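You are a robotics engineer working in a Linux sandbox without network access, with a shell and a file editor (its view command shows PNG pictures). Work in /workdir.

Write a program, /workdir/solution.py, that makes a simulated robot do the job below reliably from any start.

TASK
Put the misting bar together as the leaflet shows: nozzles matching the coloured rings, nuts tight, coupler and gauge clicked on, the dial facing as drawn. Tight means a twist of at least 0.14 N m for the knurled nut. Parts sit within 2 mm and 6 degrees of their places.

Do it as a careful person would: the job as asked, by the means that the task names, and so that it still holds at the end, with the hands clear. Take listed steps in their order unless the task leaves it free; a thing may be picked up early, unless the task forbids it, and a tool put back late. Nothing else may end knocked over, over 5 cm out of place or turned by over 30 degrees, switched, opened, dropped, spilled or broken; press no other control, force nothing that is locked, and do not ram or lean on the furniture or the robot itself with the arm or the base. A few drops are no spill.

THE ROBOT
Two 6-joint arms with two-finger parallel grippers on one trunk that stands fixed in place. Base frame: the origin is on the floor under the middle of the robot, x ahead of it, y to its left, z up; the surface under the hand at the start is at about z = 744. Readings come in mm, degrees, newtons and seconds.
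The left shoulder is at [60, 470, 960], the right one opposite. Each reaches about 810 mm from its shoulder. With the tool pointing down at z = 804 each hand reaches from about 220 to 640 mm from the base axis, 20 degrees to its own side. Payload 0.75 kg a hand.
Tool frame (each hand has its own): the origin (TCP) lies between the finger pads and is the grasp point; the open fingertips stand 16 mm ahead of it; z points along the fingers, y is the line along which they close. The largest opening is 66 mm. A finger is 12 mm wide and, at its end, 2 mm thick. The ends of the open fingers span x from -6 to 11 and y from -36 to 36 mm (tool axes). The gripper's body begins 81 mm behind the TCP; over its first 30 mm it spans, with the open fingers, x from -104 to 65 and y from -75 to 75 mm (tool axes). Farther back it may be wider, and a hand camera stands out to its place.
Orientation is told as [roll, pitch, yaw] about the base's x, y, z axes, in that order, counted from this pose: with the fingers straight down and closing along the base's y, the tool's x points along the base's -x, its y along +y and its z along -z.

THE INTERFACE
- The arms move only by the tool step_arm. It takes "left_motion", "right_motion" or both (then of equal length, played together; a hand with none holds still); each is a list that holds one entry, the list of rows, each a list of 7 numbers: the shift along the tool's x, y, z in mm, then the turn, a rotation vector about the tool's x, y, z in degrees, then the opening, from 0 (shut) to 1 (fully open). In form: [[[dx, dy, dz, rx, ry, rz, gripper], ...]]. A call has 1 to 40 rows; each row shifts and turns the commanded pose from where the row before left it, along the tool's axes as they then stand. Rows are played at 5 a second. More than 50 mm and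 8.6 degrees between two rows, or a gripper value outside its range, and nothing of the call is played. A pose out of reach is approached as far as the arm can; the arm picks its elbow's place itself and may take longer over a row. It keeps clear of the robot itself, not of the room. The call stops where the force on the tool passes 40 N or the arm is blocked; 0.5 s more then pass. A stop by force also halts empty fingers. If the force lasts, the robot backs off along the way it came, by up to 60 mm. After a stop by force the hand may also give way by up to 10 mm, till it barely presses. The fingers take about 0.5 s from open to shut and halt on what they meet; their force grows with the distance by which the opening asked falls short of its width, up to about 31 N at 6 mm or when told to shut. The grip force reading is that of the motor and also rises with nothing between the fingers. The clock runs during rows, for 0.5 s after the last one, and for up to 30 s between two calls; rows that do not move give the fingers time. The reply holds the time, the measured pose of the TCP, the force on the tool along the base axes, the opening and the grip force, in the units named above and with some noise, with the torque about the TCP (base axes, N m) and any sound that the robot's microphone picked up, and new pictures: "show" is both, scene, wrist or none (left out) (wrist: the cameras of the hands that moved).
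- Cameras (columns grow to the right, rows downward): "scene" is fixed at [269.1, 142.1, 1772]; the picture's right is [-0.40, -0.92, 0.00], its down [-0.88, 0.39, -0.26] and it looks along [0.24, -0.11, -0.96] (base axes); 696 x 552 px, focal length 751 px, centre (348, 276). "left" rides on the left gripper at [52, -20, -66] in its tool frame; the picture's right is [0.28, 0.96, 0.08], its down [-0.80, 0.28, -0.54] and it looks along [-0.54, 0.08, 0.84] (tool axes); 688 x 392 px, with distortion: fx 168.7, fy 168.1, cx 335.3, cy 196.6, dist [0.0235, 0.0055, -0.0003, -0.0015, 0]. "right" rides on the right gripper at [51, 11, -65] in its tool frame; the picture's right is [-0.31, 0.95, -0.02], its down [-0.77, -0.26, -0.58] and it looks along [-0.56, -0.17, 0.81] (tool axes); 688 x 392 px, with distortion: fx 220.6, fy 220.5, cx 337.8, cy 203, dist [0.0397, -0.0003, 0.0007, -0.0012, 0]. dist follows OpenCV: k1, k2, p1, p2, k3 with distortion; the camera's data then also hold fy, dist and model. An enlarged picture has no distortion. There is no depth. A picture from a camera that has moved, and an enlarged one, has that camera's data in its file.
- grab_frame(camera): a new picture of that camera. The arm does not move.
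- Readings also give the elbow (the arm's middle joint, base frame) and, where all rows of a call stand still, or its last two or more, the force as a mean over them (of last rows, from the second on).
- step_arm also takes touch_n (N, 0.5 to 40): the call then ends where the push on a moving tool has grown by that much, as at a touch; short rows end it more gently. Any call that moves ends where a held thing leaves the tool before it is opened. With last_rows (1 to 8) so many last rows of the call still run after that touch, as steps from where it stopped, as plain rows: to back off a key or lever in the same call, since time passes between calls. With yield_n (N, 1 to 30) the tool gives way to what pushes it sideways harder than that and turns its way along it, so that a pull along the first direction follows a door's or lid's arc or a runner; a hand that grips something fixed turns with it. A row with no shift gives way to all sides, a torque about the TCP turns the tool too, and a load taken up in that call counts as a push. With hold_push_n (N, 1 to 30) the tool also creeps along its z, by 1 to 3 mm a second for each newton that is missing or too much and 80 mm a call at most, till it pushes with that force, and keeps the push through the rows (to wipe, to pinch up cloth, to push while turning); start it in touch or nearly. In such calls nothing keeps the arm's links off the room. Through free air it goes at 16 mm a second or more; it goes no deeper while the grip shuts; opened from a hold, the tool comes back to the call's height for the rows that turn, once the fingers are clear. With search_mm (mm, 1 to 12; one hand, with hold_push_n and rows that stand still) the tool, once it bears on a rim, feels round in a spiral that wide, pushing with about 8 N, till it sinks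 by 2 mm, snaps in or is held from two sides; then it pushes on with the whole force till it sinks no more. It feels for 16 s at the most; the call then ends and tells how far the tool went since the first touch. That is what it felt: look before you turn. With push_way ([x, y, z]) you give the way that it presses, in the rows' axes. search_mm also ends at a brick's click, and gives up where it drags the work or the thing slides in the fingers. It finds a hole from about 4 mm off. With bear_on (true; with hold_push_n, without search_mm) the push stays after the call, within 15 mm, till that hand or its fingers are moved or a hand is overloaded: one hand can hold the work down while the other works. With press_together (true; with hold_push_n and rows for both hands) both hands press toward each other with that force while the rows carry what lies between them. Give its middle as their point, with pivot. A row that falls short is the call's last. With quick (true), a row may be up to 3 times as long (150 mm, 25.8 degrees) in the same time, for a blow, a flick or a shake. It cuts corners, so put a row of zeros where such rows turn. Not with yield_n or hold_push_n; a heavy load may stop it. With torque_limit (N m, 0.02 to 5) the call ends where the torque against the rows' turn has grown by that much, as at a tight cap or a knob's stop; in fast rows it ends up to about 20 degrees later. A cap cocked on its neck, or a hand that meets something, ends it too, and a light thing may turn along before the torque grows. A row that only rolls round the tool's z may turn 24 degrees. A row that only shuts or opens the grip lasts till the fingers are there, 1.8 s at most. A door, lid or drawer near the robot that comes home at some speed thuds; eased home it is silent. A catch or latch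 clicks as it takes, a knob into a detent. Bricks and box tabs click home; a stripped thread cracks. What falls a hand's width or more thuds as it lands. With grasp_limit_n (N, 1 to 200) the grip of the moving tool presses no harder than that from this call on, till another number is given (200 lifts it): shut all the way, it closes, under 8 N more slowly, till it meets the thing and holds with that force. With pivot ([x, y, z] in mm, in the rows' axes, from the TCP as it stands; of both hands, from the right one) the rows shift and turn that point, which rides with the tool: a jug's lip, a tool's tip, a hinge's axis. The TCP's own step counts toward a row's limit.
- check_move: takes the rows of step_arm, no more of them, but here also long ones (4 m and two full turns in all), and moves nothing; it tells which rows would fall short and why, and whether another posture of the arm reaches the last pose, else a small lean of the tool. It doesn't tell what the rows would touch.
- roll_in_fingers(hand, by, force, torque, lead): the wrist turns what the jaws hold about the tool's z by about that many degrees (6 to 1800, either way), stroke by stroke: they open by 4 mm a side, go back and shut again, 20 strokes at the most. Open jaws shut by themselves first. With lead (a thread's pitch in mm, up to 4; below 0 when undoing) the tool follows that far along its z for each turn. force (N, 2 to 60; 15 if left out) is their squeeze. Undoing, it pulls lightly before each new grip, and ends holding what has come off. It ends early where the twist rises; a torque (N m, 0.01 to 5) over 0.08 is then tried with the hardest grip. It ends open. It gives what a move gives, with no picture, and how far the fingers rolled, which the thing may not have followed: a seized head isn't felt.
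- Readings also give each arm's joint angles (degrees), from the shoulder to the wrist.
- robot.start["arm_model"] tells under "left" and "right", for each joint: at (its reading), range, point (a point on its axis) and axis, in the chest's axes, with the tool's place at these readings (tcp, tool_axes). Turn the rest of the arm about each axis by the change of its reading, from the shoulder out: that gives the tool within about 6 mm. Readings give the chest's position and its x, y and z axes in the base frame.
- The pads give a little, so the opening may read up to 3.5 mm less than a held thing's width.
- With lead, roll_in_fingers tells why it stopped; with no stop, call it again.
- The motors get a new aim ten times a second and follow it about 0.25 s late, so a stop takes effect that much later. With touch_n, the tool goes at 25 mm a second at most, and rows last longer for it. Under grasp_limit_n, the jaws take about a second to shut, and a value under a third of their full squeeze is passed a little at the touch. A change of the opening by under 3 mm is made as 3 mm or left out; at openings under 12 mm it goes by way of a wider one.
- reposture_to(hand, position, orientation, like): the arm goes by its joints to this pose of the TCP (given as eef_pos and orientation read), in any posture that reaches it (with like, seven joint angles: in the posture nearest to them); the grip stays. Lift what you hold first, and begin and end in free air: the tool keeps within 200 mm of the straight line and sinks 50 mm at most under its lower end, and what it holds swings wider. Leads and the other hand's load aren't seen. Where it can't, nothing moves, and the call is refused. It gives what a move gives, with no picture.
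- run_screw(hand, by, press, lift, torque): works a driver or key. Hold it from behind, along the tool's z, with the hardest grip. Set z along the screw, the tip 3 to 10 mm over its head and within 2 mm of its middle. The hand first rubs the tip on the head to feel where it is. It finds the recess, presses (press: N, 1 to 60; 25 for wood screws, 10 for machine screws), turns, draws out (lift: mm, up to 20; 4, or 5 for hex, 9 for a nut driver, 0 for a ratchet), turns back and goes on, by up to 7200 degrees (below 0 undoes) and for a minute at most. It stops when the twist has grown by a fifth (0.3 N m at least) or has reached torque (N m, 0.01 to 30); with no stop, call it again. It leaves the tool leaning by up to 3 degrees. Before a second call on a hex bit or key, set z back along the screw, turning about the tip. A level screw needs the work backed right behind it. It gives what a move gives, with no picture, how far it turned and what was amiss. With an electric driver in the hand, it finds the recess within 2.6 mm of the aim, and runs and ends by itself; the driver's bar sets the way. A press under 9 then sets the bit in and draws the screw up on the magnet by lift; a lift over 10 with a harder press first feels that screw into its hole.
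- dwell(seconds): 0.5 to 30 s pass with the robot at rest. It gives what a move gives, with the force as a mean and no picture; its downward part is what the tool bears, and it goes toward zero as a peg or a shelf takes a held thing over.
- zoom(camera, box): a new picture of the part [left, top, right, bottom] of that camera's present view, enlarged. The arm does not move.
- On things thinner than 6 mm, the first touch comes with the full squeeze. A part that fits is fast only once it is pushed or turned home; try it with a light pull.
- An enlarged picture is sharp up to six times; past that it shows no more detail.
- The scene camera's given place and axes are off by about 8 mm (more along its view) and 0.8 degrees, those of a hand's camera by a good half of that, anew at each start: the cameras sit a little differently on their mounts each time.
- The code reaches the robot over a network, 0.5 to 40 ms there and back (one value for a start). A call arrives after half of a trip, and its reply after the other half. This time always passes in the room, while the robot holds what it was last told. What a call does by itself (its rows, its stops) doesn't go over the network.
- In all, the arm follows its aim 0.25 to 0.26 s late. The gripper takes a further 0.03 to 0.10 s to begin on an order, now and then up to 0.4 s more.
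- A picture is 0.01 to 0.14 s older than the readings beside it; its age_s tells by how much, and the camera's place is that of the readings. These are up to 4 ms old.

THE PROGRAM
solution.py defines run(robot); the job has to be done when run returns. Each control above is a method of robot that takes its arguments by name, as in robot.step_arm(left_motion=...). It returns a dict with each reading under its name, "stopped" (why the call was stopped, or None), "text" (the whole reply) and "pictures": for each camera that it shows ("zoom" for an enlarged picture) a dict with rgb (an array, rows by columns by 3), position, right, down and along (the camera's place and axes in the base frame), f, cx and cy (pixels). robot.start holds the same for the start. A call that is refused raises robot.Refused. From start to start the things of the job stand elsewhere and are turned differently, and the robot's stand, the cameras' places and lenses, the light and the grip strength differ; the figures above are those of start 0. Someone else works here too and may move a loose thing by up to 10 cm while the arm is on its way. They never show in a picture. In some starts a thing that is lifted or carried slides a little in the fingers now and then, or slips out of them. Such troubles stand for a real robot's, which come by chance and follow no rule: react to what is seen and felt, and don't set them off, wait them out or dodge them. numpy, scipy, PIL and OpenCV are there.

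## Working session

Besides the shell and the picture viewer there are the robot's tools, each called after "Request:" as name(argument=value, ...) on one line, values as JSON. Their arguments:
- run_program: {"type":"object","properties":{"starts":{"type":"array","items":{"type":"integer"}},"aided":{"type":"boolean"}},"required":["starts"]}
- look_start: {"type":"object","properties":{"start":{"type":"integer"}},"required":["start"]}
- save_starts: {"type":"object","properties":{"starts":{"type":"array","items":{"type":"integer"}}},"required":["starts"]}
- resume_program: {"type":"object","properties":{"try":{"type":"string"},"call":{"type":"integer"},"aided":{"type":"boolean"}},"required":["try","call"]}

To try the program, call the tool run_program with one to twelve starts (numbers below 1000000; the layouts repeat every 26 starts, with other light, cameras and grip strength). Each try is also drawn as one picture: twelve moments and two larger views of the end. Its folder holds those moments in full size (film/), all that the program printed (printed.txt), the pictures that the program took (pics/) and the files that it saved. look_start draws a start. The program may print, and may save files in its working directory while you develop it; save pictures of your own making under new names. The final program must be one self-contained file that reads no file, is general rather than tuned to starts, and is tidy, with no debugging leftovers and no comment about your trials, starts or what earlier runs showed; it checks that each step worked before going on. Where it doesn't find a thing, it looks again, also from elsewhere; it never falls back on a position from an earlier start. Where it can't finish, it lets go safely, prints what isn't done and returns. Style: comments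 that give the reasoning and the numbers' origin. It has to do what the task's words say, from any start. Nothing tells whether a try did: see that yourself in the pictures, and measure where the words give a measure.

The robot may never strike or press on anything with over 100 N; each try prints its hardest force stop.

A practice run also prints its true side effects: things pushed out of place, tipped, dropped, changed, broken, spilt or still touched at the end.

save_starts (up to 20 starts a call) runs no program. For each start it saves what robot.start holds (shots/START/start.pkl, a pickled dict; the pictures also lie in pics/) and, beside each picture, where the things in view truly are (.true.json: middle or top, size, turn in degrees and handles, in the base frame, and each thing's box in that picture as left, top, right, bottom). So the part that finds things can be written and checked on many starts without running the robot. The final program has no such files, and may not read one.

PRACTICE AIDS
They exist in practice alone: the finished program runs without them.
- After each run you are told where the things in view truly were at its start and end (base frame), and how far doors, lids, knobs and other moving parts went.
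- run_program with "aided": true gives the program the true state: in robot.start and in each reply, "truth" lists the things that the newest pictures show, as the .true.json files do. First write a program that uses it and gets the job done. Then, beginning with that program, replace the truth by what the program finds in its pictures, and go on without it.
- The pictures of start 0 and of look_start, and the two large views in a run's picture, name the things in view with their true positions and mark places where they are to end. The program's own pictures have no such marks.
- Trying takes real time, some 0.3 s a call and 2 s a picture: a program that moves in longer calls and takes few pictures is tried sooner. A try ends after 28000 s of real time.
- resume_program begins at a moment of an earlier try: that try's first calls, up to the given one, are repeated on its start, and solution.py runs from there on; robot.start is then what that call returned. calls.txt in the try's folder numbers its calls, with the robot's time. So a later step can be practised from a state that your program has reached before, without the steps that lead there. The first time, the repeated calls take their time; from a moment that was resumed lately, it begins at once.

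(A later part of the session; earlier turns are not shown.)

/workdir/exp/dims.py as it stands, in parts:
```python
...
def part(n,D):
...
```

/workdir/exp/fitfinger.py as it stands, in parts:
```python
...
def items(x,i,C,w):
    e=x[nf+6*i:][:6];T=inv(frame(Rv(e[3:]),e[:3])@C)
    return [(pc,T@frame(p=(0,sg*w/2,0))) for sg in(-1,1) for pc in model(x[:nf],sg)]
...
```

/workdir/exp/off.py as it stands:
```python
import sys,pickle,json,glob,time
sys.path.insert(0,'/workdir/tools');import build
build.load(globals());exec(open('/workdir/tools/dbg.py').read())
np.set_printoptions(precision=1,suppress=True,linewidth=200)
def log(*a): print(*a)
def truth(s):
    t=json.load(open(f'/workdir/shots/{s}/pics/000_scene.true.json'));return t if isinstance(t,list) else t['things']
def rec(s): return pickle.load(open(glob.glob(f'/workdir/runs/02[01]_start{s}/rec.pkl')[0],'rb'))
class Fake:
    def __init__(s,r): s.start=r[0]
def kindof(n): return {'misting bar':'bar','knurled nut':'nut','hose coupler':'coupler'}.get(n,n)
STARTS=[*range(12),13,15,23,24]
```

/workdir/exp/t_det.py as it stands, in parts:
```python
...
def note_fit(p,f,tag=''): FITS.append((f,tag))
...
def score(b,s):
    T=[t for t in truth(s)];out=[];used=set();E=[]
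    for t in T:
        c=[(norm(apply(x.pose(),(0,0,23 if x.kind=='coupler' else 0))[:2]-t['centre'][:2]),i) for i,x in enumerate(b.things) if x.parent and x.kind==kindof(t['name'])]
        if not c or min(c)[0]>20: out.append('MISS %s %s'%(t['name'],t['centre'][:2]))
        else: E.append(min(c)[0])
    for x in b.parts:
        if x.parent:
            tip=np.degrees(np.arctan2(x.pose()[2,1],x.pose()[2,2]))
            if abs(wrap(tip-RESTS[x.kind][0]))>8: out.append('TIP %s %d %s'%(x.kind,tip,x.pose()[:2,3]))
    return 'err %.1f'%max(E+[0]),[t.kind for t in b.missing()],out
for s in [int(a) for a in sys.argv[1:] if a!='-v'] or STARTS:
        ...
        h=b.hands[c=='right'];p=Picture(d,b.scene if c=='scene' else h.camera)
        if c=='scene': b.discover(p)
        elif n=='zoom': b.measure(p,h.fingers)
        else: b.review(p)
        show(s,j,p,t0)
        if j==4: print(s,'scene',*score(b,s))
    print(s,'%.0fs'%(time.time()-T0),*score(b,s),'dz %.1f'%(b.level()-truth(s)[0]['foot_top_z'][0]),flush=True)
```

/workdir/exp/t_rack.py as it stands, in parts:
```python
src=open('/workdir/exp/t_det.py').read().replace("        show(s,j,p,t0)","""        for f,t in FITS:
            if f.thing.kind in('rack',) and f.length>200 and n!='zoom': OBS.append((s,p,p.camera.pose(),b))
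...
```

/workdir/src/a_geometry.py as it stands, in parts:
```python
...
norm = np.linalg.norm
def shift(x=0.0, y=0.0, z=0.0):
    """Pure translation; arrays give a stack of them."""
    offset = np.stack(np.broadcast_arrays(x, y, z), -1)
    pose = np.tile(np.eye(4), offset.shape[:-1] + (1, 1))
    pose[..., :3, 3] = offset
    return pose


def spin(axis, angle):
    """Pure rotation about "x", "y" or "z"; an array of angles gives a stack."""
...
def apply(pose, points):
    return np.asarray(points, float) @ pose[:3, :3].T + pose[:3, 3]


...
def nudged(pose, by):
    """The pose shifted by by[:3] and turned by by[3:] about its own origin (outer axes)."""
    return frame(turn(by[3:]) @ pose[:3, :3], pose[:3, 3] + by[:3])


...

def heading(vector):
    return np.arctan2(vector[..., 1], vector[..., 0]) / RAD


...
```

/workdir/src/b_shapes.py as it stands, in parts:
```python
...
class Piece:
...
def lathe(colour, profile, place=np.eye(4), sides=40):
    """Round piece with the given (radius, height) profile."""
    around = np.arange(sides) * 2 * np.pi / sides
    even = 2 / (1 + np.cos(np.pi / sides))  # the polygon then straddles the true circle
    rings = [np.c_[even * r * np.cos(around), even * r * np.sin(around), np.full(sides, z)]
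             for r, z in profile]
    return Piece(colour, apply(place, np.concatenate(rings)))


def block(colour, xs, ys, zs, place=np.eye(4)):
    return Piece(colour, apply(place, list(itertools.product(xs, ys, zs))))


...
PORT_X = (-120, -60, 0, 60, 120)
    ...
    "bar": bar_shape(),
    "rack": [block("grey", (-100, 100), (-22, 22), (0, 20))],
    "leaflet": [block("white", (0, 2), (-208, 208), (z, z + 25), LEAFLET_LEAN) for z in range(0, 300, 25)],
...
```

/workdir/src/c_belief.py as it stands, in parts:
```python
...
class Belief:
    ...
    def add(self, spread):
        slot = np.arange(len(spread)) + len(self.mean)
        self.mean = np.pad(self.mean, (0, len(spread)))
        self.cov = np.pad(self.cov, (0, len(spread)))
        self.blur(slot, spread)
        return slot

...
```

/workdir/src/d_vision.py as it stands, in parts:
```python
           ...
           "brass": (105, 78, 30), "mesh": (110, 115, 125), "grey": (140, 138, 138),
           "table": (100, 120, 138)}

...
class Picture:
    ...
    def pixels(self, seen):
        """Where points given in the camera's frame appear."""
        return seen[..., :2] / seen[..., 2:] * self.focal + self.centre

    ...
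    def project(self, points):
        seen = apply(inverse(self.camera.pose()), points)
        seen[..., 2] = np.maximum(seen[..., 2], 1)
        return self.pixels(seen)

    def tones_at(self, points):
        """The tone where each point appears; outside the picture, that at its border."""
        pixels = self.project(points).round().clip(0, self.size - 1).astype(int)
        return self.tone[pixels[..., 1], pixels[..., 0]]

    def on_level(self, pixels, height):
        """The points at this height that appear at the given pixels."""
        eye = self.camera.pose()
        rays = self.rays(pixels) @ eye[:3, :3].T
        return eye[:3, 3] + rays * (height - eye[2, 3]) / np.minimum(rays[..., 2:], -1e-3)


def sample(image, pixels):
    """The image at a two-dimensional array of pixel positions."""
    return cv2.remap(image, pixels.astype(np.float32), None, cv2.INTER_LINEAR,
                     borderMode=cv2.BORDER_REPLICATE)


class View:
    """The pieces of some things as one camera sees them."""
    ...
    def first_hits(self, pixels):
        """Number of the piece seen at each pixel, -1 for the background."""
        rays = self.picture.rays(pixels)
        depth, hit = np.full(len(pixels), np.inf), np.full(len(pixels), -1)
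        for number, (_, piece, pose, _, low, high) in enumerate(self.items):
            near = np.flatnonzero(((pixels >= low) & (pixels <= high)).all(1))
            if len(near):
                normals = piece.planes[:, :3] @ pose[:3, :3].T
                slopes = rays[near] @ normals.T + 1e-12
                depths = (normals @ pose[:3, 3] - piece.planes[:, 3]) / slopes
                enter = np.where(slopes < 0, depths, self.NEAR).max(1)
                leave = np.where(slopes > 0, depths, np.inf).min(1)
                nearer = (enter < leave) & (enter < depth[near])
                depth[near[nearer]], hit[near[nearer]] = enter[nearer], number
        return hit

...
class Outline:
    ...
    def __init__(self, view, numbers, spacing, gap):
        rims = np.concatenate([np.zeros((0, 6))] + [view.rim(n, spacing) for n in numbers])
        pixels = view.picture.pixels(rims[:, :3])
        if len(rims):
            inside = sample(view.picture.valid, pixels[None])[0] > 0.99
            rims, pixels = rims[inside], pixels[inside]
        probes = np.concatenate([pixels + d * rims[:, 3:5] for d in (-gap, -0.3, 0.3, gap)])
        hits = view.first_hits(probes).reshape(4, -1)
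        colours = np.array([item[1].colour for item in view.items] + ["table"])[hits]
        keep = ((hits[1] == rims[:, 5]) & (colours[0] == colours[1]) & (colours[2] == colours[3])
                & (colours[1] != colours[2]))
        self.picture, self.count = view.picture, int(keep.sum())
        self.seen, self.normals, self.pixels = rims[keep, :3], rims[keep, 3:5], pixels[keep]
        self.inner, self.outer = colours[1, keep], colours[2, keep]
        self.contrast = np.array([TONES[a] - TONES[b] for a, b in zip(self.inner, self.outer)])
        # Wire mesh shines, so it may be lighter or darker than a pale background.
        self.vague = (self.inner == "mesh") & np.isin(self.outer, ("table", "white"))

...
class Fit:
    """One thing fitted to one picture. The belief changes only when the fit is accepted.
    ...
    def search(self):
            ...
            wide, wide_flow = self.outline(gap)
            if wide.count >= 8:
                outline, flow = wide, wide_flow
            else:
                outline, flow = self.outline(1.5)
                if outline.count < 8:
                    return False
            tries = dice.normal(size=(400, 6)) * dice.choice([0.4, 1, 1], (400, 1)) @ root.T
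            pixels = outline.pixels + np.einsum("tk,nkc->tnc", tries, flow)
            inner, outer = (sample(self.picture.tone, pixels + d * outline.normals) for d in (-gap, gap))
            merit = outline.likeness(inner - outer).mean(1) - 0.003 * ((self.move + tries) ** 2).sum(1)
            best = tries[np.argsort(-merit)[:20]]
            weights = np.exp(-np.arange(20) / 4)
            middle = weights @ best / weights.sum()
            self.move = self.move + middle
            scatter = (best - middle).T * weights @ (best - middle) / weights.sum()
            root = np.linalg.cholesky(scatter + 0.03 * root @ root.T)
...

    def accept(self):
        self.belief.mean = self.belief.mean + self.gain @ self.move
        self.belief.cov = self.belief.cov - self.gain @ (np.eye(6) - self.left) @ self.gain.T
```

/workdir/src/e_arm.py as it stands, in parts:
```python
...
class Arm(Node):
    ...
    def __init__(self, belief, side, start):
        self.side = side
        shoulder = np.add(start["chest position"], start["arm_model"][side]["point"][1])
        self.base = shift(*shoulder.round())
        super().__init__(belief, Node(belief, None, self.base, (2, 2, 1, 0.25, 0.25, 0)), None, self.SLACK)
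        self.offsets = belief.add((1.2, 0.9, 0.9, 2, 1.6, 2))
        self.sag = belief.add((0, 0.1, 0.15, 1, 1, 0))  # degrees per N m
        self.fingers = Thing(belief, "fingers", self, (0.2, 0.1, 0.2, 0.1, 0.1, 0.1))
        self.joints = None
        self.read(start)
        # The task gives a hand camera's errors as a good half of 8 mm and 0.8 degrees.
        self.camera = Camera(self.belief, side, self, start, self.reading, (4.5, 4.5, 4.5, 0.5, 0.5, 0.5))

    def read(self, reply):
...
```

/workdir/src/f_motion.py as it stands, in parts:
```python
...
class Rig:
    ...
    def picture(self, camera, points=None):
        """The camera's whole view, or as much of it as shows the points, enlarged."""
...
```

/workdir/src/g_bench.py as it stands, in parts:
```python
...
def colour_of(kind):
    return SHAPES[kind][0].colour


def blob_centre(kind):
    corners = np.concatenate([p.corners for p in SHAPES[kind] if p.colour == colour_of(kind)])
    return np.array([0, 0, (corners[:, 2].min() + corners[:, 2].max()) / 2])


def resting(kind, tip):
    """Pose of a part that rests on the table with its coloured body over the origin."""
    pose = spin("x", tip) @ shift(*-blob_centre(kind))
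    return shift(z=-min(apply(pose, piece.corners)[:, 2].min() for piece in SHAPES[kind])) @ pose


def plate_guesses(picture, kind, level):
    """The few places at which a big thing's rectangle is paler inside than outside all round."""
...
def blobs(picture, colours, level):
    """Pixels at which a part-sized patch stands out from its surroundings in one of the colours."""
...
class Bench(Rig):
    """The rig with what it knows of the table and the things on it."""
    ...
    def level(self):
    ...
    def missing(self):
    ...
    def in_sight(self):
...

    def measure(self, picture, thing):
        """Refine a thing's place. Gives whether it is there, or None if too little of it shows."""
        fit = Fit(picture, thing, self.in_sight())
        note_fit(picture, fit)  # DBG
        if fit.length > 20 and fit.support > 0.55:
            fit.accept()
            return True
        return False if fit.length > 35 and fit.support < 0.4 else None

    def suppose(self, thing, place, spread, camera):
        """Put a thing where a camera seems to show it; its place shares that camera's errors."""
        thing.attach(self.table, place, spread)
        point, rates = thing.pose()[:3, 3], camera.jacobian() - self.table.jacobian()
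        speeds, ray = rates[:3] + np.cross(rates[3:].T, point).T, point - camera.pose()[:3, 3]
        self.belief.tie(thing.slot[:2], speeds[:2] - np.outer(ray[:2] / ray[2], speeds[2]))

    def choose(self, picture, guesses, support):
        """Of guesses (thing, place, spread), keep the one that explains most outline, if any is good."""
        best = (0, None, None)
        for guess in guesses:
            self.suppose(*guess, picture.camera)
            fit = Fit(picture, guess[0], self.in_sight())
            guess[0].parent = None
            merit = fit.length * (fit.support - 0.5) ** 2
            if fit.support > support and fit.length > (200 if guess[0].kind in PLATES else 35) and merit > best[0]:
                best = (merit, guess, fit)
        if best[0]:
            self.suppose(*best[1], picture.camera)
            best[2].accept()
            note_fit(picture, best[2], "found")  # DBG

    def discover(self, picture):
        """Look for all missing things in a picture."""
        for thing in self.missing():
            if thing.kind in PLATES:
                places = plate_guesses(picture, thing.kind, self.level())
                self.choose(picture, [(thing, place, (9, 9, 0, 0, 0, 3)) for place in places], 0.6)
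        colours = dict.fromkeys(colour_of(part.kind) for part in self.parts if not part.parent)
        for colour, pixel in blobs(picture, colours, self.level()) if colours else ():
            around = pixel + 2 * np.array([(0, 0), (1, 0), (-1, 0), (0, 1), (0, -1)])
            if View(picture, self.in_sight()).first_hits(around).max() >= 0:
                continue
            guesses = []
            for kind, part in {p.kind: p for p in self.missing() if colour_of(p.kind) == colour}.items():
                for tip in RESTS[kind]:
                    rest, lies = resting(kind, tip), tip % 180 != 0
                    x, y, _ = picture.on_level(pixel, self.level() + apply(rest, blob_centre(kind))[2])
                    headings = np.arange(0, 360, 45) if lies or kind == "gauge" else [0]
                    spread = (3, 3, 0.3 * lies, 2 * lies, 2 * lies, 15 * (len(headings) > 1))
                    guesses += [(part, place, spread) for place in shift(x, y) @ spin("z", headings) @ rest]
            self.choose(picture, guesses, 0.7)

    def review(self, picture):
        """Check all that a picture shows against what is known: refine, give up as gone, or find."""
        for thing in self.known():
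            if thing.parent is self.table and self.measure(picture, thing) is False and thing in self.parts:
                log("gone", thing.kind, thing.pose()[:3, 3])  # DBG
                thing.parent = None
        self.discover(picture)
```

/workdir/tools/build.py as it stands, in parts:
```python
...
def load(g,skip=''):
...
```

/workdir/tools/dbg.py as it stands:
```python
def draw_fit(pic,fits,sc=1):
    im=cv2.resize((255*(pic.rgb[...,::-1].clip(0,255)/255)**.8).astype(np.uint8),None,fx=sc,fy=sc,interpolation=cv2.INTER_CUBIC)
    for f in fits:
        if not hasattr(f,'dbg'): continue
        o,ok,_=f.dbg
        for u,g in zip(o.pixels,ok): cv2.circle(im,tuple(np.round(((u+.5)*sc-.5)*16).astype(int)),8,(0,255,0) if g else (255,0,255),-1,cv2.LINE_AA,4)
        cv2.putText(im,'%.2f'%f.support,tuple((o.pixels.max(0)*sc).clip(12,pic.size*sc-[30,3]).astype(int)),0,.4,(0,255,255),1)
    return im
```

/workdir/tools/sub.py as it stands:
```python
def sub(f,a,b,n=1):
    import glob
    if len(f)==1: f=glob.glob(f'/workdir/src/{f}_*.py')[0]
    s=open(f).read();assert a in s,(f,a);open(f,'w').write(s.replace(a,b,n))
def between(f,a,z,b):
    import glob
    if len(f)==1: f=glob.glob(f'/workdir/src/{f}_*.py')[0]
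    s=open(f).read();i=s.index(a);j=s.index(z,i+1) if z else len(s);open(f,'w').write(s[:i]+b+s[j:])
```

View /workdir/v/a.png

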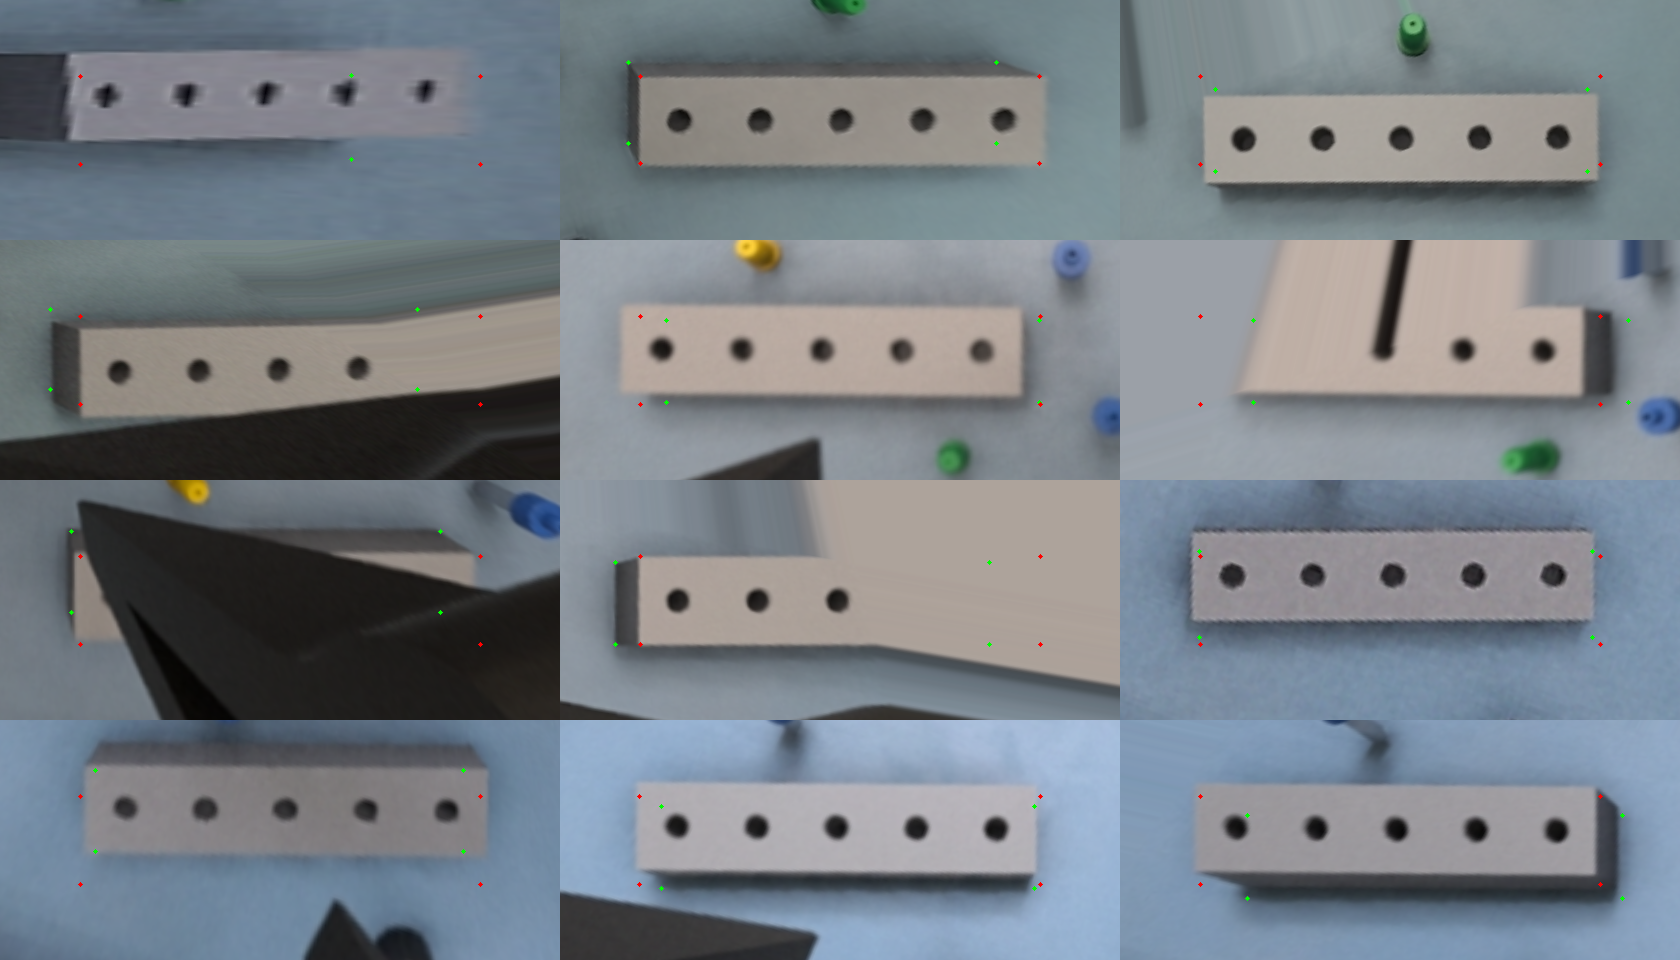

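```bash
cd /workdir && python3 - <<'E'
import sys;sys.path.insert(0,'tools');from sub import *
sub('b','''[block("grey", (-100, 100), (-22, 22), (0, 20))],''','''[block("grey", (-100, 100), (-22, 22), (18, 18.1)),
             *(lathe("black", [(6, 18), (6, 18.2)], shift(x), sides=12) for x in range(-80, 81, 40))],''')
sub('d','''        for number, (_, piece, pose, _, low, high) in enumerate(self.items):
            near =''','''        boxes = np.array([item[4:] for item in self.items]).reshape(-1, 2, 2)
        overlap = (boxes[:, 0] <= pixels.max(0, initial=-np.inf)) & (boxes[:, 1] >= pixels.min(0, initial=np.inf))
        for number in np.flatnonzero(overlap.all(1)):
            _, piece, pose, _, low, high = self.items[number]
            near =''')
sub('d','''np.einsum("tk,nkc->tnc", tries, flow)''','''np.tensordot(tries, flow, (1, 1))''')
between('g','    def measure','    def suppose','''    def measure(self, picture, thing):
        """Refine a thing's place. Gives whether it is there, or None if too little of it shows."""
        fit = Fit(picture, thing, self.in_sight())
        note_fit(picture, fit)  # DBG
        if fit.length > 20 and fit.support > 0.55:
            if thing not in (self.leaflet, self.rack):  # these are drawn too roughly to learn from
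                fit.accept()
            return True
        return False if fit.length > 35 and fit.support < 0.4 else None

''')
between('g','    def choose','    def discover','''    def choose(self, picture, guesses, support):
        """Of guesses (thing, place, spread), likeliest first, keep the one that fits best, if any."""
        best = 0, None, None
        for thing, place, spread in guesses:
            self.suppose(thing, place, spread, picture.camera)
            fit = Fit(picture, thing, self.in_sight())
            merit = fit.length * (fit.support - 0.5) ** 2
            if fit.support > support and fit.length > (200 if thing.kind in PLATES else 35) and merit > best[0]:
                best = merit, thing, (fit.place(), spread)
                chosen = fit  # DBG
            thing.parent = None
            if merit == best[0] and fit.support > 0.93:
                break
        if best[1]:
            self.suppose(best[1], *best[2], picture.camera)
            note_fit(picture, chosen, "found")  # DBG
            self.measure(picture, best[1])

''')
sub('d','''    def accept(self):''','''    def place(self):
        return nudged(self.thing.place, (self.belief.mean + self.gain @ self.move)[self.thing.slot])

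    def accept(self):''')
sub('g','''is False and thing in self.parts:''','''is False:''')
sub('exp/t_det.py',"""'dz %.1f'%(b.level()-truth(s)[0]['foot_top_z'][0])""","""'dz %.1f sd %.1f'%(b.level()-truth(s)[0]['foot_top_z'][0],b.belief.cov[b.table.slot[2],b.table.slot[2]]**.5)""")
E
export OMP_NUM_THREADS=1; (python3 exp/t_det.py 0 1 2 3 4 5 6 7 > /tmp/a.txt 2>&1 & python3 exp/t_det.py 8 9 10 11 13 15 23 24 > /tmp/b.txt 2>&1; wait); cut -c1-200 /tmp/a.txt /tmp/b.txt
```

```text
0 scene err 7.8 [] ['MISS knurled nut [312.0, -73.0]', 'TIP nut 88 [ 601.3 -554.3]']
gone nut [ 599.9 -550.6  760.4]
0 5s err 3.2 [] [] dz 0.2 sd 2.0
1 scene err 5.7 [] []
1 6s err 7.0 [] [] dz -6.4 sd 1.9
2 scene err 12.1 ['rack', 'coupler', 'yellow nozzle', 'green nozzle', 'strainer', 'strainer', 'strainer', 'strainer', 'strainer', 'nut', 'nut', 'nut'] ['MISS strainer [625.0, 21.0]', 'MISS strainer [4
gone strainer [911.1 175.  747.9]
2 16s err 4.0 [] [] dz -3.3 sd 3.0
3 scene err 6.4 [] []
3 6s err 5.3 [] [] dz 1.9 sd 1.9
4 scene err 15.0 ['strainer'] ['MISS strainer [437.0, 241.0]']
gone rack [406.1  92.1 728.7]
4 8s err 6.4 [] [] dz -7.2 sd 1.8
5 scene err 7.3 [] ['TIP gauge -95 [ 437.3 -526.5]']
gone rack [334.6  58.1 743.9]
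gone rack [336.3  59.2 742.7]
5 8s err 8.5 ['rack'] ['TIP gauge -96 [ 439.  -525.7]'] dz -0.5 sd 2.1
6 scene err 9.7 [] []
6 5s err 10.1 [] [] dz 0.0 sd 2.0
7 scene err 17.5 [] ['TIP yellow nozzle 101 [400.3 -36.1]']
gone yellow nozzle [422.2 -38.9 760. ]
gone leaflet [645.9 121.6 753.6]
gone yellow nozzle [408.6 -35.3 763.6]
7 7s err 4.5 ['leaflet'] [] dz 4.4 sd 1.9
8 scene err 9.7 [] []
8 6s err 2.4 [] [] dz -1.7 sd 1.8
9 scene err 6.8 ['nut', 'nut', 'nut'] ['MISS knurled nut [404.0, -196.0]', 'MISS knurled nut [389.0, -292.0]', 'MISS knurled nut [488.0, -297.0]', 'MISS knurled nut [354.0, -132.0]', 'MISS knurled nut
gone nut [ 341.2 -342.3  765.1]
gone nut [ 250.1 -213.   765.1]
9 15s err 3.2 [] [] dz 0.5 sd 1.9
10 scene err 6.9 [] []
10 6s err 10.4 [] [] dz -4.2 sd 1.9
11 scene err 5.5 [] ['TIP yellow nozzle 99 [291.5  68. ]']
gone yellow nozzle [291.2  64.3 746. ]
11 4s err 11.0 [] [] dz -2.8 sd 2.1
13 scene err 12.0 ['rack', 'coupler', 'yellow nozzle', 'green nozzle', 'green nozzle', 'yellow nozzle', 'strainer', 'strainer', 'strainer'] ['MISS strainer [315.0, -62.0]', 'MISS yellow nozzle [295.0,
gone nut [475.4 182.4 755.4]
13 17s err 3.0 [] [] dz -0.4 sd 2.1
15 scene err 3.7 ['gauge', 'nut'] ['MISS strainer [422.0, 111.0]', 'MISS strainer [418.0, 31.0]', 'MISS knurled nut [361.0, 22.0]', 'MISS knurled nut [381.0, 124.0]', 'MISS knurled nut [294.0, 48.0]',
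gone nut [272.5  75.  766. ]
gone nut [258.4 124.8 766.1]
15 19s err 4.4 [] ['MISS strainer [422.0, 111.0]', 'MISS strainer [418.0, 31.0]', 'TIP strainer 79 [ 428.6 -817.3]', 'TIP strainer 80 [ 468.9 -862.8]'] dz 2.4 sd 1.9
23 scene err 6.1 ['rack', 'green nozzle'] ['MISS green nozzle [297.0, 580.0]']
23 7s err 4.2 [] [] dz -3.6 sd 2.1
24 scene err 11.4 [] ['MISS strainer [416.0, 419.0]', 'TIP green nozzle 101 [380.3 136.7]', 'TIP strainer 80 [424.5 452.4]']
gone strainer [437.2 451.2 743.9]
gone strainer [425.4 459.9 738.8]
24 5s err 7.9 [] ['TIP green nozzle 101 [390.3 136.2]'] dz -2.0 sd 2.0
```

```bash
cd /workdir && export OMP_NUM_THREADS=1; rm -f v/d*.png v/a.png; python3 exp/t_det.py 5 -v | grep -o -E "^[0-9]+ [a-z]+|\+?(rac|lea|bar)[0-9./]+" | tr '\n' ' '; cp v/d09.png v/e1.png; cp v/d14.png v/e2.png; echo; python3 exp/t_det.py 7 -v | grep -o -E "^[0-9]+ [a-z]+|\+?(rac|lea|bar)[0-9./]+" | tr '\n' ' '; cp v/d13.png v/e3.png; cp v/d10.png v/e4.png; echo;  python3 exp/t_det.py 23 -v | grep -o -E "^[0-9]+ [a-z]+|\+?(rac|lea|bar)[0-9./]+" | tr '\n' ' '; python3 tools/mont.py v/a.png 2 0.9 v/e[1-4].png v/d00.png runs/020_start2/pics/004_scene.png
```

```text
0 scene +bar0.97/1457 bar0.97/1457 +lea0.85/606 lea0.84/606 +rac0.70/669 rac0.70/669 1 scene 2 scene 3 scene 4 scene 5 scene 6 left 7 left 9 left bar0.96/867 lea1.00/394 rac0.70/665 8 left bar0.92/437 lea1.00/93 rac0.23/279 5 left 11 right 12 right 14 right bar0.95/728 lea1.00/432 +rac0.69/680 rac0.69/680 13 right bar0.98/1333 lea1.00/378 rac0.35/259 10 right bar0.97/760 lea0.49/181 
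0 scene +bar0.98/1448 bar0.98/1448 +lea0.96/574 lea0.86/574 +rac1.00/673 rac1.00/673 1 scene 2 scene 3 scene 4 scene 7 scene 6 left 7 left 9 left bar0.97/880 lea1.00/457 rac0.97/676 8 left bar0.98/554 lea1.00/418 rac0.48/365 5 left bar1.00/137 lea1.00/131 11 right 12 right 14 right bar0.91/750 lea1.00/317 rac0.71/631 13 right bar0.95/485 lea0.17/102 10 right bar0.93/542 
0 scene +bar0.99/1465 bar0.99/1465 +lea0.99/575 lea1.00/575 1 scene 2 scene 3 scene 4 scene 23 scene 6 left 7 left 9 left bar0.76/572 lea0.99/360 +rac0.96/307 rac0.97/310 8 left bar0.97/970 lea1.00/210 rac0.72/597 5 left bar0.96/1109 lea0.97/229 rac1.00/662 11 right 12 right 14 right lea1.00/276 rac1.00/83 13 right 10 right 
```

View /workdir/v/a.png

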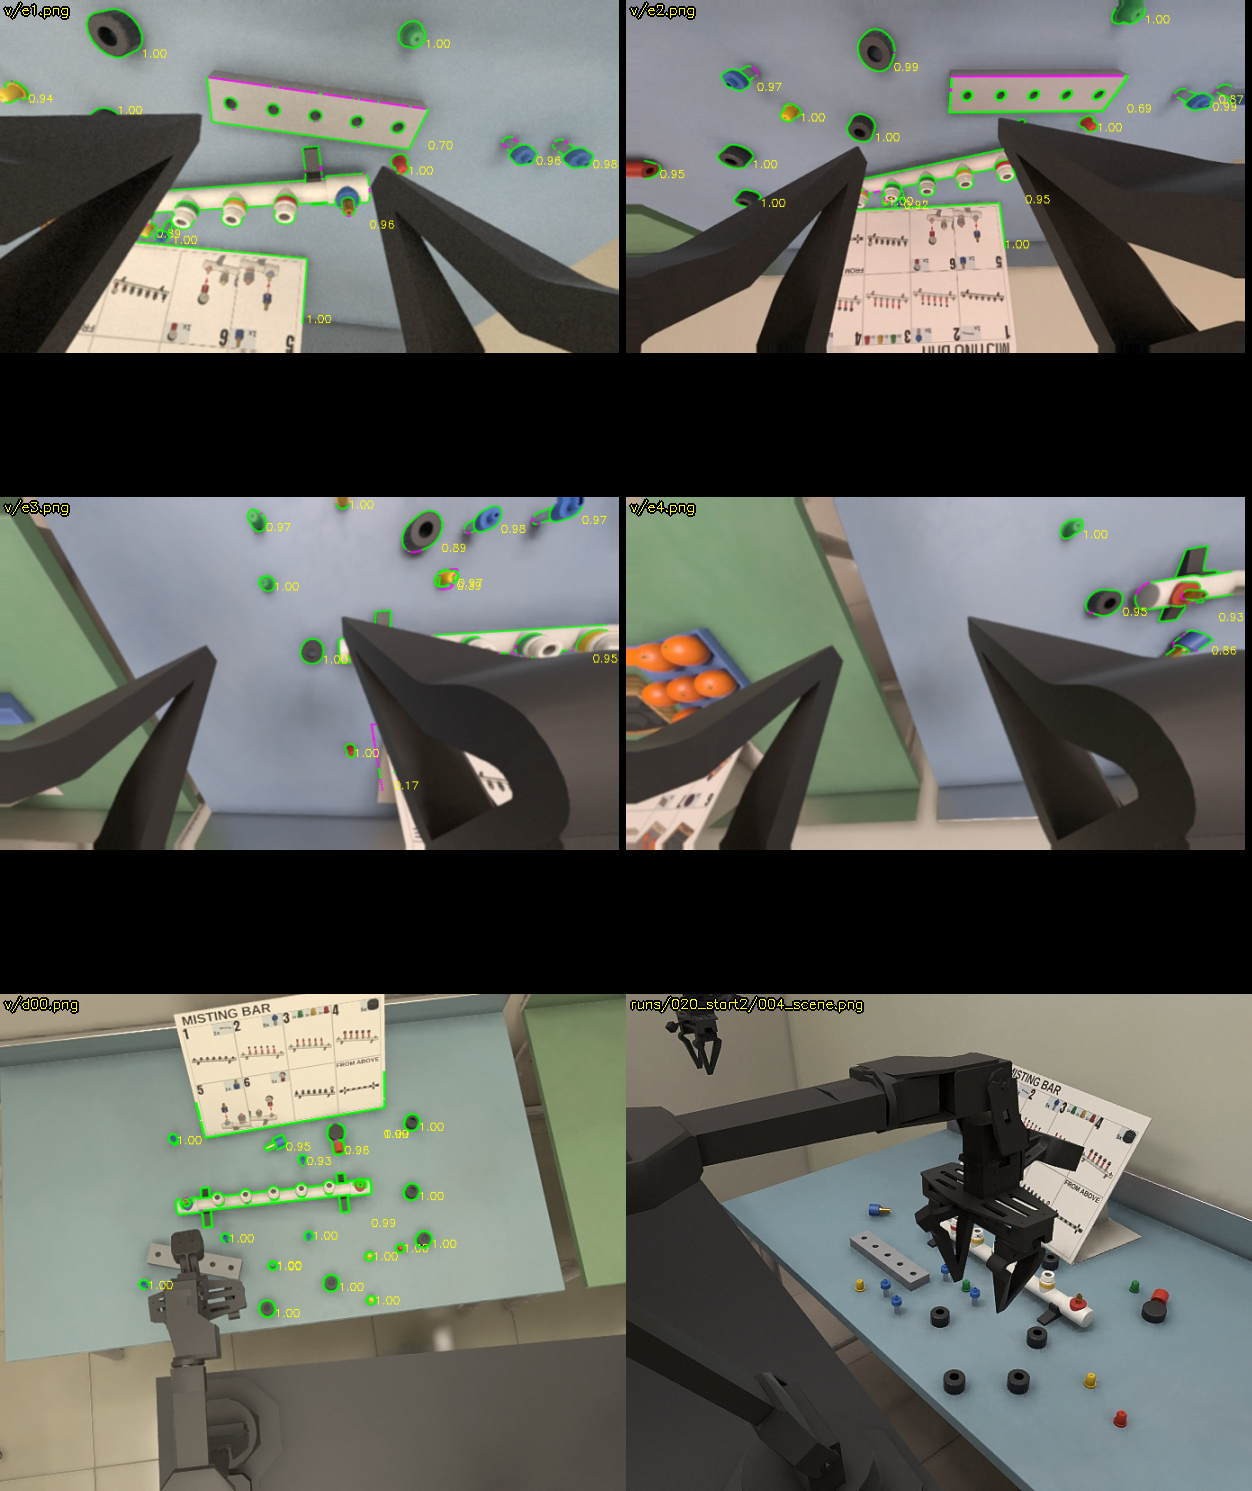

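```bash
cd /workdir && python3 - <<'E'
import sys;sys.path.insert(0,'tools');from sub import *
sub('b','''(18, 18.1)),
''','''(18, 18.1)),
             block("shade", (-100, 100), (-22, 22), (0, 18)),
''')
sub('d','''           "table": (100''','''           "shade": (75, 74, 74), "table": (100''')
sub('d','''        # Wire mesh shines, so it may be lighter or darker than a pale background.
        self.vague = (self.inner == "mesh") &''','''        # Wire mesh and the rack's sides may be lighter or darker than a pale background.
        self.vague = np.isin(self.inner, ("mesh", "shade")) &''')
sub('g','fit.length > 35 and fit.support < 0.4','fit.length > telling_length(thing) and fit.support < 0.4')
sub('g','(200 if thing.kind in PLATES else 35)','telling_length(thing)')
sub('g','''def blob_centre''','''def telling_length(thing):
    """So much outline has to be in view to say whether a thing is there."""
    return 300 if thing.kind in PLATES else 35


def blob_centre''')
between('g','    def discover','    def review','''    def bare(self, picture, spots):
        """Whether the table's own colour shows at these spots (x, y). That colour is taken from
        round the things that are known, since every camera has its own cast."""
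        def on_table(places):
            return np.insert(places, 2, self.level(), axis=-1)

        known = on_table(np.concatenate([ring(t.pose()[:2, 3], r) for t in self.known() for r in (45, 90)]))
        pixels = picture.project(known)
        shown = (sample(picture.valid, pixels[None])[0] > 0.99) & (View(picture, self.in_sight()).first_hits(pixels) < 0)
        if not shown.any():
            return np.zeros(spots.shape[:-1], bool)
        step = picture.tones_at(on_table(spots)) - np.median(picture.tones_at(known[shown]), 0)
        return norm(step / (0.3, 0.1, 0.13), axis=-1) < 1

    def discover(self, picture, fallen=True):
        """Look for all missing things in a picture; with `fallen`, also in their rarer rests."""
        for thing in self.missing():
            if thing.kind in PLATES:
                places = plate_guesses(picture, thing.kind, self.level())
                self.choose(picture, [(thing, place, (9, 9, 0, 0, 0, 3)) for place in places], 0.65)
        colours = dict.fromkeys(colour_of(part.kind) for part in self.parts if not part.parent)
        for colour, pixel in blobs(picture, colours, self.level()) if colours and self.known() else ():
            taken = View(picture, self.in_sight()).first_hits(ring(pixel, 2)).max() >= 0
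            if not taken and self.bare(picture, ring(picture.on_level(pixel, self.level() + 10)[:2], 35)).mean() > 0.3:
                parts = {part.kind: part for part in self.missing() if colour_of(part.kind) == colour}
                usual = [(part, RESTS[kind][0]) for kind, part in parts.items()]
                rare = [(part, tip) for kind, part in parts.items() for tip in RESTS[kind][1:] if fallen]
                self.choose(picture, [guess for part, tip in usual + rare for guess in self.guesses(picture, pixel, part, tip)], 0.7)

    def guesses(self, picture, pixel, part, tip):
        rest, lies = resting(part.kind, tip), tip != 0
        x, y, _ = picture.on_level(pixel, self.level() + apply(rest, blob_centre(part.kind))[2])
        headings = np.arange(0, 360, 45) if lies or part.kind == "gauge" else [0]
        spread = (3, 3, 0.3 * lies, 2 * lies, 2 * lies, 15 * (len(headings) > 1))
        return [(part, place, spread) for place in shift(x, y) @ spin("z", headings) @ rest]

''')
sub('g','def review(self, picture):','def review(self, picture, fallen=True):')
sub('g','        self.discover(picture)\n','        self.discover(picture, fallen)\n')
sub('a','def heading','''def ring(middle, radius, count=12):
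    around = np.arange(count) * 2 * np.pi / count
    return middle + radius * np.c_[np.cos(around), np.sin(around)]


def heading''')
between('b','    around = np.arange(sides)','    return Piece(colour, apply(place, np.conc','''    even = 2 / (1 + np.cos(np.pi / sides))  # the polygon then straddles the true circle
    rings = [np.c_[ring(0, even * r, sides), np.full(sides, z)] for r, z in profile]
''')
sub('exp/t_det.py','b.discover(p)','b.discover(p,False)');sub('exp/t_det.py','b.review(p)','b.review(p,False)')
sub('exp/t_det.py',"        else: E.append(min(c)[0])","        elif 'coupler' not in t['name']: E.append((complex(*b.things[min(c)[1]].pose()[:2,3]),complex(*t['centre'][:2])))")
sub('exp/t_det.py',"    return 'err %.1f'%max(E+[0])","    E=np.array(E+[(0,0)]*(not E));A=np.c_[E[:,1],np.ones(len(E))];w=np.linalg.lstsq(A,E[:,0])[0]\n    return 'err %.1f rel %.1f sc %.3f'%(abs(E[:,0]-E[:,1]).max(),abs(A@w-E[:,0]).max(),abs(w[0]))")
E
cat > exp/all_det.sh <<'E'
export OMP_NUM_THREADS=1; (python3 exp/t_det.py 0 1 2 3 4 5 6 7 > /tmp/a.txt 2>&1 & python3 exp/t_det.py 8 9 10 11 13 15 23 24 > /tmp/b.txt 2>&1; wait); cut -c1-150 /tmp/a.txt /tmp/b.txt
E
bash exp/all_det.sh | grep -v "scene.*\[\] \[\]"
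```

```text
0 5s err 3.2 rel 0.6 sc 1.001 [] [] dz 0.4 sd 2.0
1 6s err 7.0 rel 0.7 sc 1.000 [] [] dz -6.4 sd 1.9
2 scene err 12.2 rel 0.9 sc 1.004 ['leaflet', 'strainer', 'nut'] ['MISS strainer [625.0, 21.0]', 'MISS knurled nut [651.0, -206.0]']
2 11s err 3.0 rel 0.8 sc 1.002 [] [] dz -0.3 sd 2.4
3 scene err 7.2 rel 1.9 sc 1.002 ['strainer'] ['MISS strainer [297.0, -93.0]']
3 5s err 5.2 rel 0.7 sc 1.000 [] [] dz 2.0 sd 1.9
4 scene err 14.8 rel 1.0 sc 1.000 ['strainer'] ['MISS strainer [437.0, 241.0]']
4 6s err 6.2 rel 1.0 sc 1.001 [] [] dz -6.9 sd 1.8
5 5s err 8.4 rel 0.6 sc 1.000 [] [] dz -0.4 sd 2.1
6 5s err 10.1 rel 0.6 sc 1.001 [] [] dz 0.0 sd 2.0
7 5s err 4.6 rel 0.7 sc 1.001 [] [] dz 4.5 sd 1.8
8 6s err 2.4 rel 0.7 sc 1.001 [] [] dz -1.7 sd 1.8
9 scene err 6.8 rel 0.8 sc 1.001 ['nut', 'nut', 'nut', 'nut', 'nut'] ['MISS knurled nut [404.0, -196.0]', 'MISS knurled nut [389.0, -292.0]', 'MISS kn
9 8s err 3.1 rel 0.8 sc 1.000 [] [] dz 0.6 sd 1.9
10 5s err 10.4 rel 0.7 sc 1.000 [] [] dz -4.2 sd 1.9
11 5s err 11.2 rel 0.8 sc 1.001 [] [] dz -3.1 sd 2.1
13 scene err 11.9 rel 1.0 sc 1.000 ['rack', 'coupler', 'yellow nozzle', 'green nozzle', 'green nozzle', 'yellow nozzle', 'strainer', 'strainer', 'stra
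13 11s err 3.3 rel 0.7 sc 1.001 [] [] dz -3.2 sd 2.1
15 scene err 3.8 rel 0.7 sc 0.999 ['gauge', 'strainer', 'strainer', 'nut', 'nut', 'nut'] ['MISS strainer [422.0, 111.0]', 'MISS strainer [418.0, 31.0]
15 8s err 4.4 rel 0.6 sc 1.001 [] [] dz 2.6 sd 1.9
23 scene err 6.1 rel 0.9 sc 1.000 ['green nozzle'] ['MISS green nozzle [297.0, 580.0]']
23 6s err 4.2 rel 0.6 sc 1.000 [] [] dz -3.6 sd 2.1
24 5s err 5.7 rel 0.6 sc 0.999 [] [] dz -1.8 sd 2.0
```

```bash
cd /workdir
cat > exp/t_prior.py <<'E'
src=open('/workdir/exp/t_det.py').read().replace("print(s,'scene',*score(b,s))","0").replace("flush=True)","*[np.r_[b.belief.mean[h.parent.slot[:5]],b.belief.mean[h.offsets],10*b.belief.mean[h.sag[1:3]]] for h in b.hands],flush=True)")
exec(src)
E
sed -i 's/(2, 2, 1, 0.25, 0.25, 0)/(4, 4, 4, 0.3, 0.3, 0)/' src/e_arm.py; export OMP_NUM_THREADS=1; (python3 exp/t_prior.py 1 4 6 > /tmp/a.txt & python3 exp/t_prior.py 7 10 11 > /tmp/b.txt; wait); cat /tmp/a.txt /tmp/b.txt
```

```text
1 6s err 5.6 rel 0.7 sc 1.000 [] [] dz -6.6 sd 3.0 [ 2.4  1.6 -4.8  0.  -0.2 -0.2  0.4 -0.   0.9  2.   3.  -0.1  0.1] [-0.3 -1.4  4.5  0.1 -0.1 -0.8  0.7  0.1  3.8  0.6  2.7 -0.6  0.1]
4 6s err 7.6 rel 0.6 sc 1.001 [] [] dz -6.2 sd 3.0 [ 0.1  2.6  0.9 -0.1 -0.   1.3  0.   0.9 -5.3 -1.3 -2.4 -0.1  0.8] [-0.9 -4.9  1.5 -0.  -0.  -0.5  0.6 -0.   1.5  1.3  1.9 -0.3  0. ]
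6 5s err 11.2 rel 0.6 sc 1.001 [] [] dz 1.5 sd 3.0 [-1.7  1.6  0.4  0.1 -0.3  0.3  0.   0.3  0.1 -1.9 -0.3 -0.3  0.4] [ 1.1 -0.8  2.4  0.2  0.2 -0.5 -0.1 -0.   2.8 -2.4  2.2 -0.1 -0.1]
7 5s err 4.2 rel 0.7 sc 1.001 [] [] dz 3.3 sd 2.9 [-2.8 -1.5  0.3  0.   0.5 -0.9 -0.7 -0.3  3.  -0.9  1.1  0.1 -0.3] [ 1.5  2.  -2.9 -0.3 -0.2  0.9  0.  -0.9 -2.3  0.9  3.9  0.1 -0.7]
10 5s err 10.7 rel 0.7 sc 1.001 [] [] dz -4.2 sd 3.0 [ 0.5  4.2 -1.1 -0.1 -0.  -0.6  0.4  0.  -2.2 -1.8  3.6 -0.   0. ] [ 0.1 -4.   2.2  0.3  0.1 -1.6  0.3  0.9  2.9  1.9  5.6 -0.7  0.8]
11 5s err 10.4 rel 0.8 sc 1.001 [] [] dz -2.6 sd 3.1 [ 0.7  0.3 -0.5 -0.  -0.   0.2 -0.1  0.5 -2.  -0.6  0.6 -0.2  0.4] [ 1.3  0.3  1.7 -0.1  0.1  0.2  0.1  0.5 -2.3  1.9  4.9 -0.   0.4]
```

```bash
cd /workdir && sed -i 's/belief.add((1.2, 0.9, 0.9, 2, 1.6, 2))/belief.add((1.2, 0.9, 0.9, 2.8, 1.8, 3))/' src/e_arm.py && python3 - <<'E'
exec(open('/workdir/exp/off.py').read())
for s in [*range(26),26,27,28,41,50,52,53,54]:
    st=pickle.load(open(f'shots/{s}/start.pkl','rb'));S=[np.add(st['chest position'],st['arm_model'][k]['point'][1])[:2] for k in('left','right')]
    T=truth(s);D=lambda p:int(min(norm(np.array(p[:2])-x) for x in S))
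    B=shift(*T[0]['centre'])@spin('z',T[0]['yaw'])
    print(s,sorted([(D(t['centre']),t['name'][-3:]) for t in T[1:]])[-2:],'ports',[D(apply(B,(x,0,0))) for x in(-188,*PORT_X,188)], S[0] if s in(0,23) else '')
print(st['arm_model']['left']['range'],st['arm_model']['right']['range'])
E
```

```text
0 [(667, 'zle'), (689, 'ner')] ports [549, 577, 607, 641, 652, 609, 563] [ 60.  469.9]
1 [(638, 'ner'), (663, 'zle')] ports [528, 562, 598, 637, 636, 595, 553] 
2 [(672, 'zle'), (721, 'ner')] ports [658, 647, 613, 583, 558, 538, 523] 
3 [(623, 'ner'), (648, 'ner')] ports [528, 553, 580, 612, 608, 558, 504] 
4 [(592, 'ner'), (658, 'nut')] ports [567, 607, 645, 642, 602, 565, 529] 
5 [(586, 'zle'), (593, 'ner')] ports [506, 566, 597, 564, 536, 513, 495] 
6 [(622, 'nut'), (657, 'ner')] ports [599, 622, 647, 606, 553, 503, 448] 
7 [(625, 'nut'), (713, 'zle')] ports [489, 524, 561, 601, 628, 586, 542] 
8 [(713, 'zle'), (729, 'nut')] ports [571, 602, 634, 662, 617, 575, 531] 
9 [(658, 'zle'), (701, 'ner')] ports [535, 564, 595, 630, 652, 608, 562] 
10 [(633, 'ner'), (673, 'nut')] ports [470, 477, 491, 512, 539, 571, 613] 
11 [(603, 'ner'), (662, 'ner')] ports [611, 642, 649, 601, 554, 510, 465] 
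12 [(676, 'nut'), (720, 'nut')] ports [495, 531, 568, 608, 652, 672, 636] 
13 [(552, 'nut'), (602, 'ner')] ports [587, 616, 646, 643, 596, 551, 504] 
14 [(628, 'zle'), (655, 'nut')] ports [485, 545, 599, 605, 579, 558, 542] 
15 [(566, 'zle'), (608, 'nut')] ports [688, 693, 653, 616, 583, 555, 529] 
16 [(586, 'zle'), (699, 'ner')] ports [468, 506, 544, 586, 618, 575, 531] 
17 [(623, 'nut'), (629, 'ner')] ports [500, 526, 556, 590, 628, 636, 589] 
18 [(652, 'nut'), (698, 'nut')] ports [537, 568, 599, 635, 643, 600, 554] 
19 [(580, 'nut'), (603, 'nut')] ports [579, 601, 625, 654, 645, 598, 547] 
20 [(632, 'ner'), (709, 'zle')] ports [523, 571, 616, 654, 619, 589, 561] 
21 [(631, 'zle'), (669, 'ner')] ports [535, 570, 606, 645, 646, 607, 567] 
22 [(617, 'nut'), (642, 'ner')] ports [447, 478, 510, 548, 589, 633, 593] 
23 [(649, 'ner'), (783, 'nut')] ports [487, 484, 490, 502, 521, 546, 581] [ 60.1 469.9]
24 [(577, 'nut'), (620, 'nut')] ports [687, 668, 631, 597, 568, 545, 525] 
25 [(552, 'nut'), (642, 'zle')] ports [473, 499, 529, 563, 601, 600, 547] 
26 [(596, 'zle'), (678, 'ner')] ports [526, 561, 597, 629, 582, 538, 493] 
27 [(638, 'ner'), (663, 'zle')] ports [528, 562, 598, 637, 636, 595, 553] 
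28 [(654, 'zle'), (667, 'nut')] ports [517, 562, 606, 625, 586, 551, 518] 
41 [(567, 'ner'), (608, 'nut')] ports [688, 693, 653, 616, 583, 555, 529] 
50 [(578, 'nut'), (620, 'nut')] ports [687, 668, 631, 597, 569, 545, 525] 
52 [(666, 'zle'), (689, 'ner')] ports [549, 577, 607, 641, 652, 609, 562] 
53 [(638, 'ner'), (663, 'zle')] ports [528, 562, 598, 637, 636, 595, 553] 
54 [(673, 'zle'), (721, 'ner')] ports [658, 647, 613, 583, 558, 538, 523] 
[[-175.0, 175.0], [-104.0, 70.0], [0.0, 0.0], [2.0, 178.0], [-175.0, 175.0], [-105.0, 126.0], [-175.0, 175.0]] [[-175.0, 175.0], [-104.0, 70.0], [0.0, 0.0], [2.0, 178.0], [-175.0, 175.0], [-105.0, 126.0], [-175.0, 175.0]]
```

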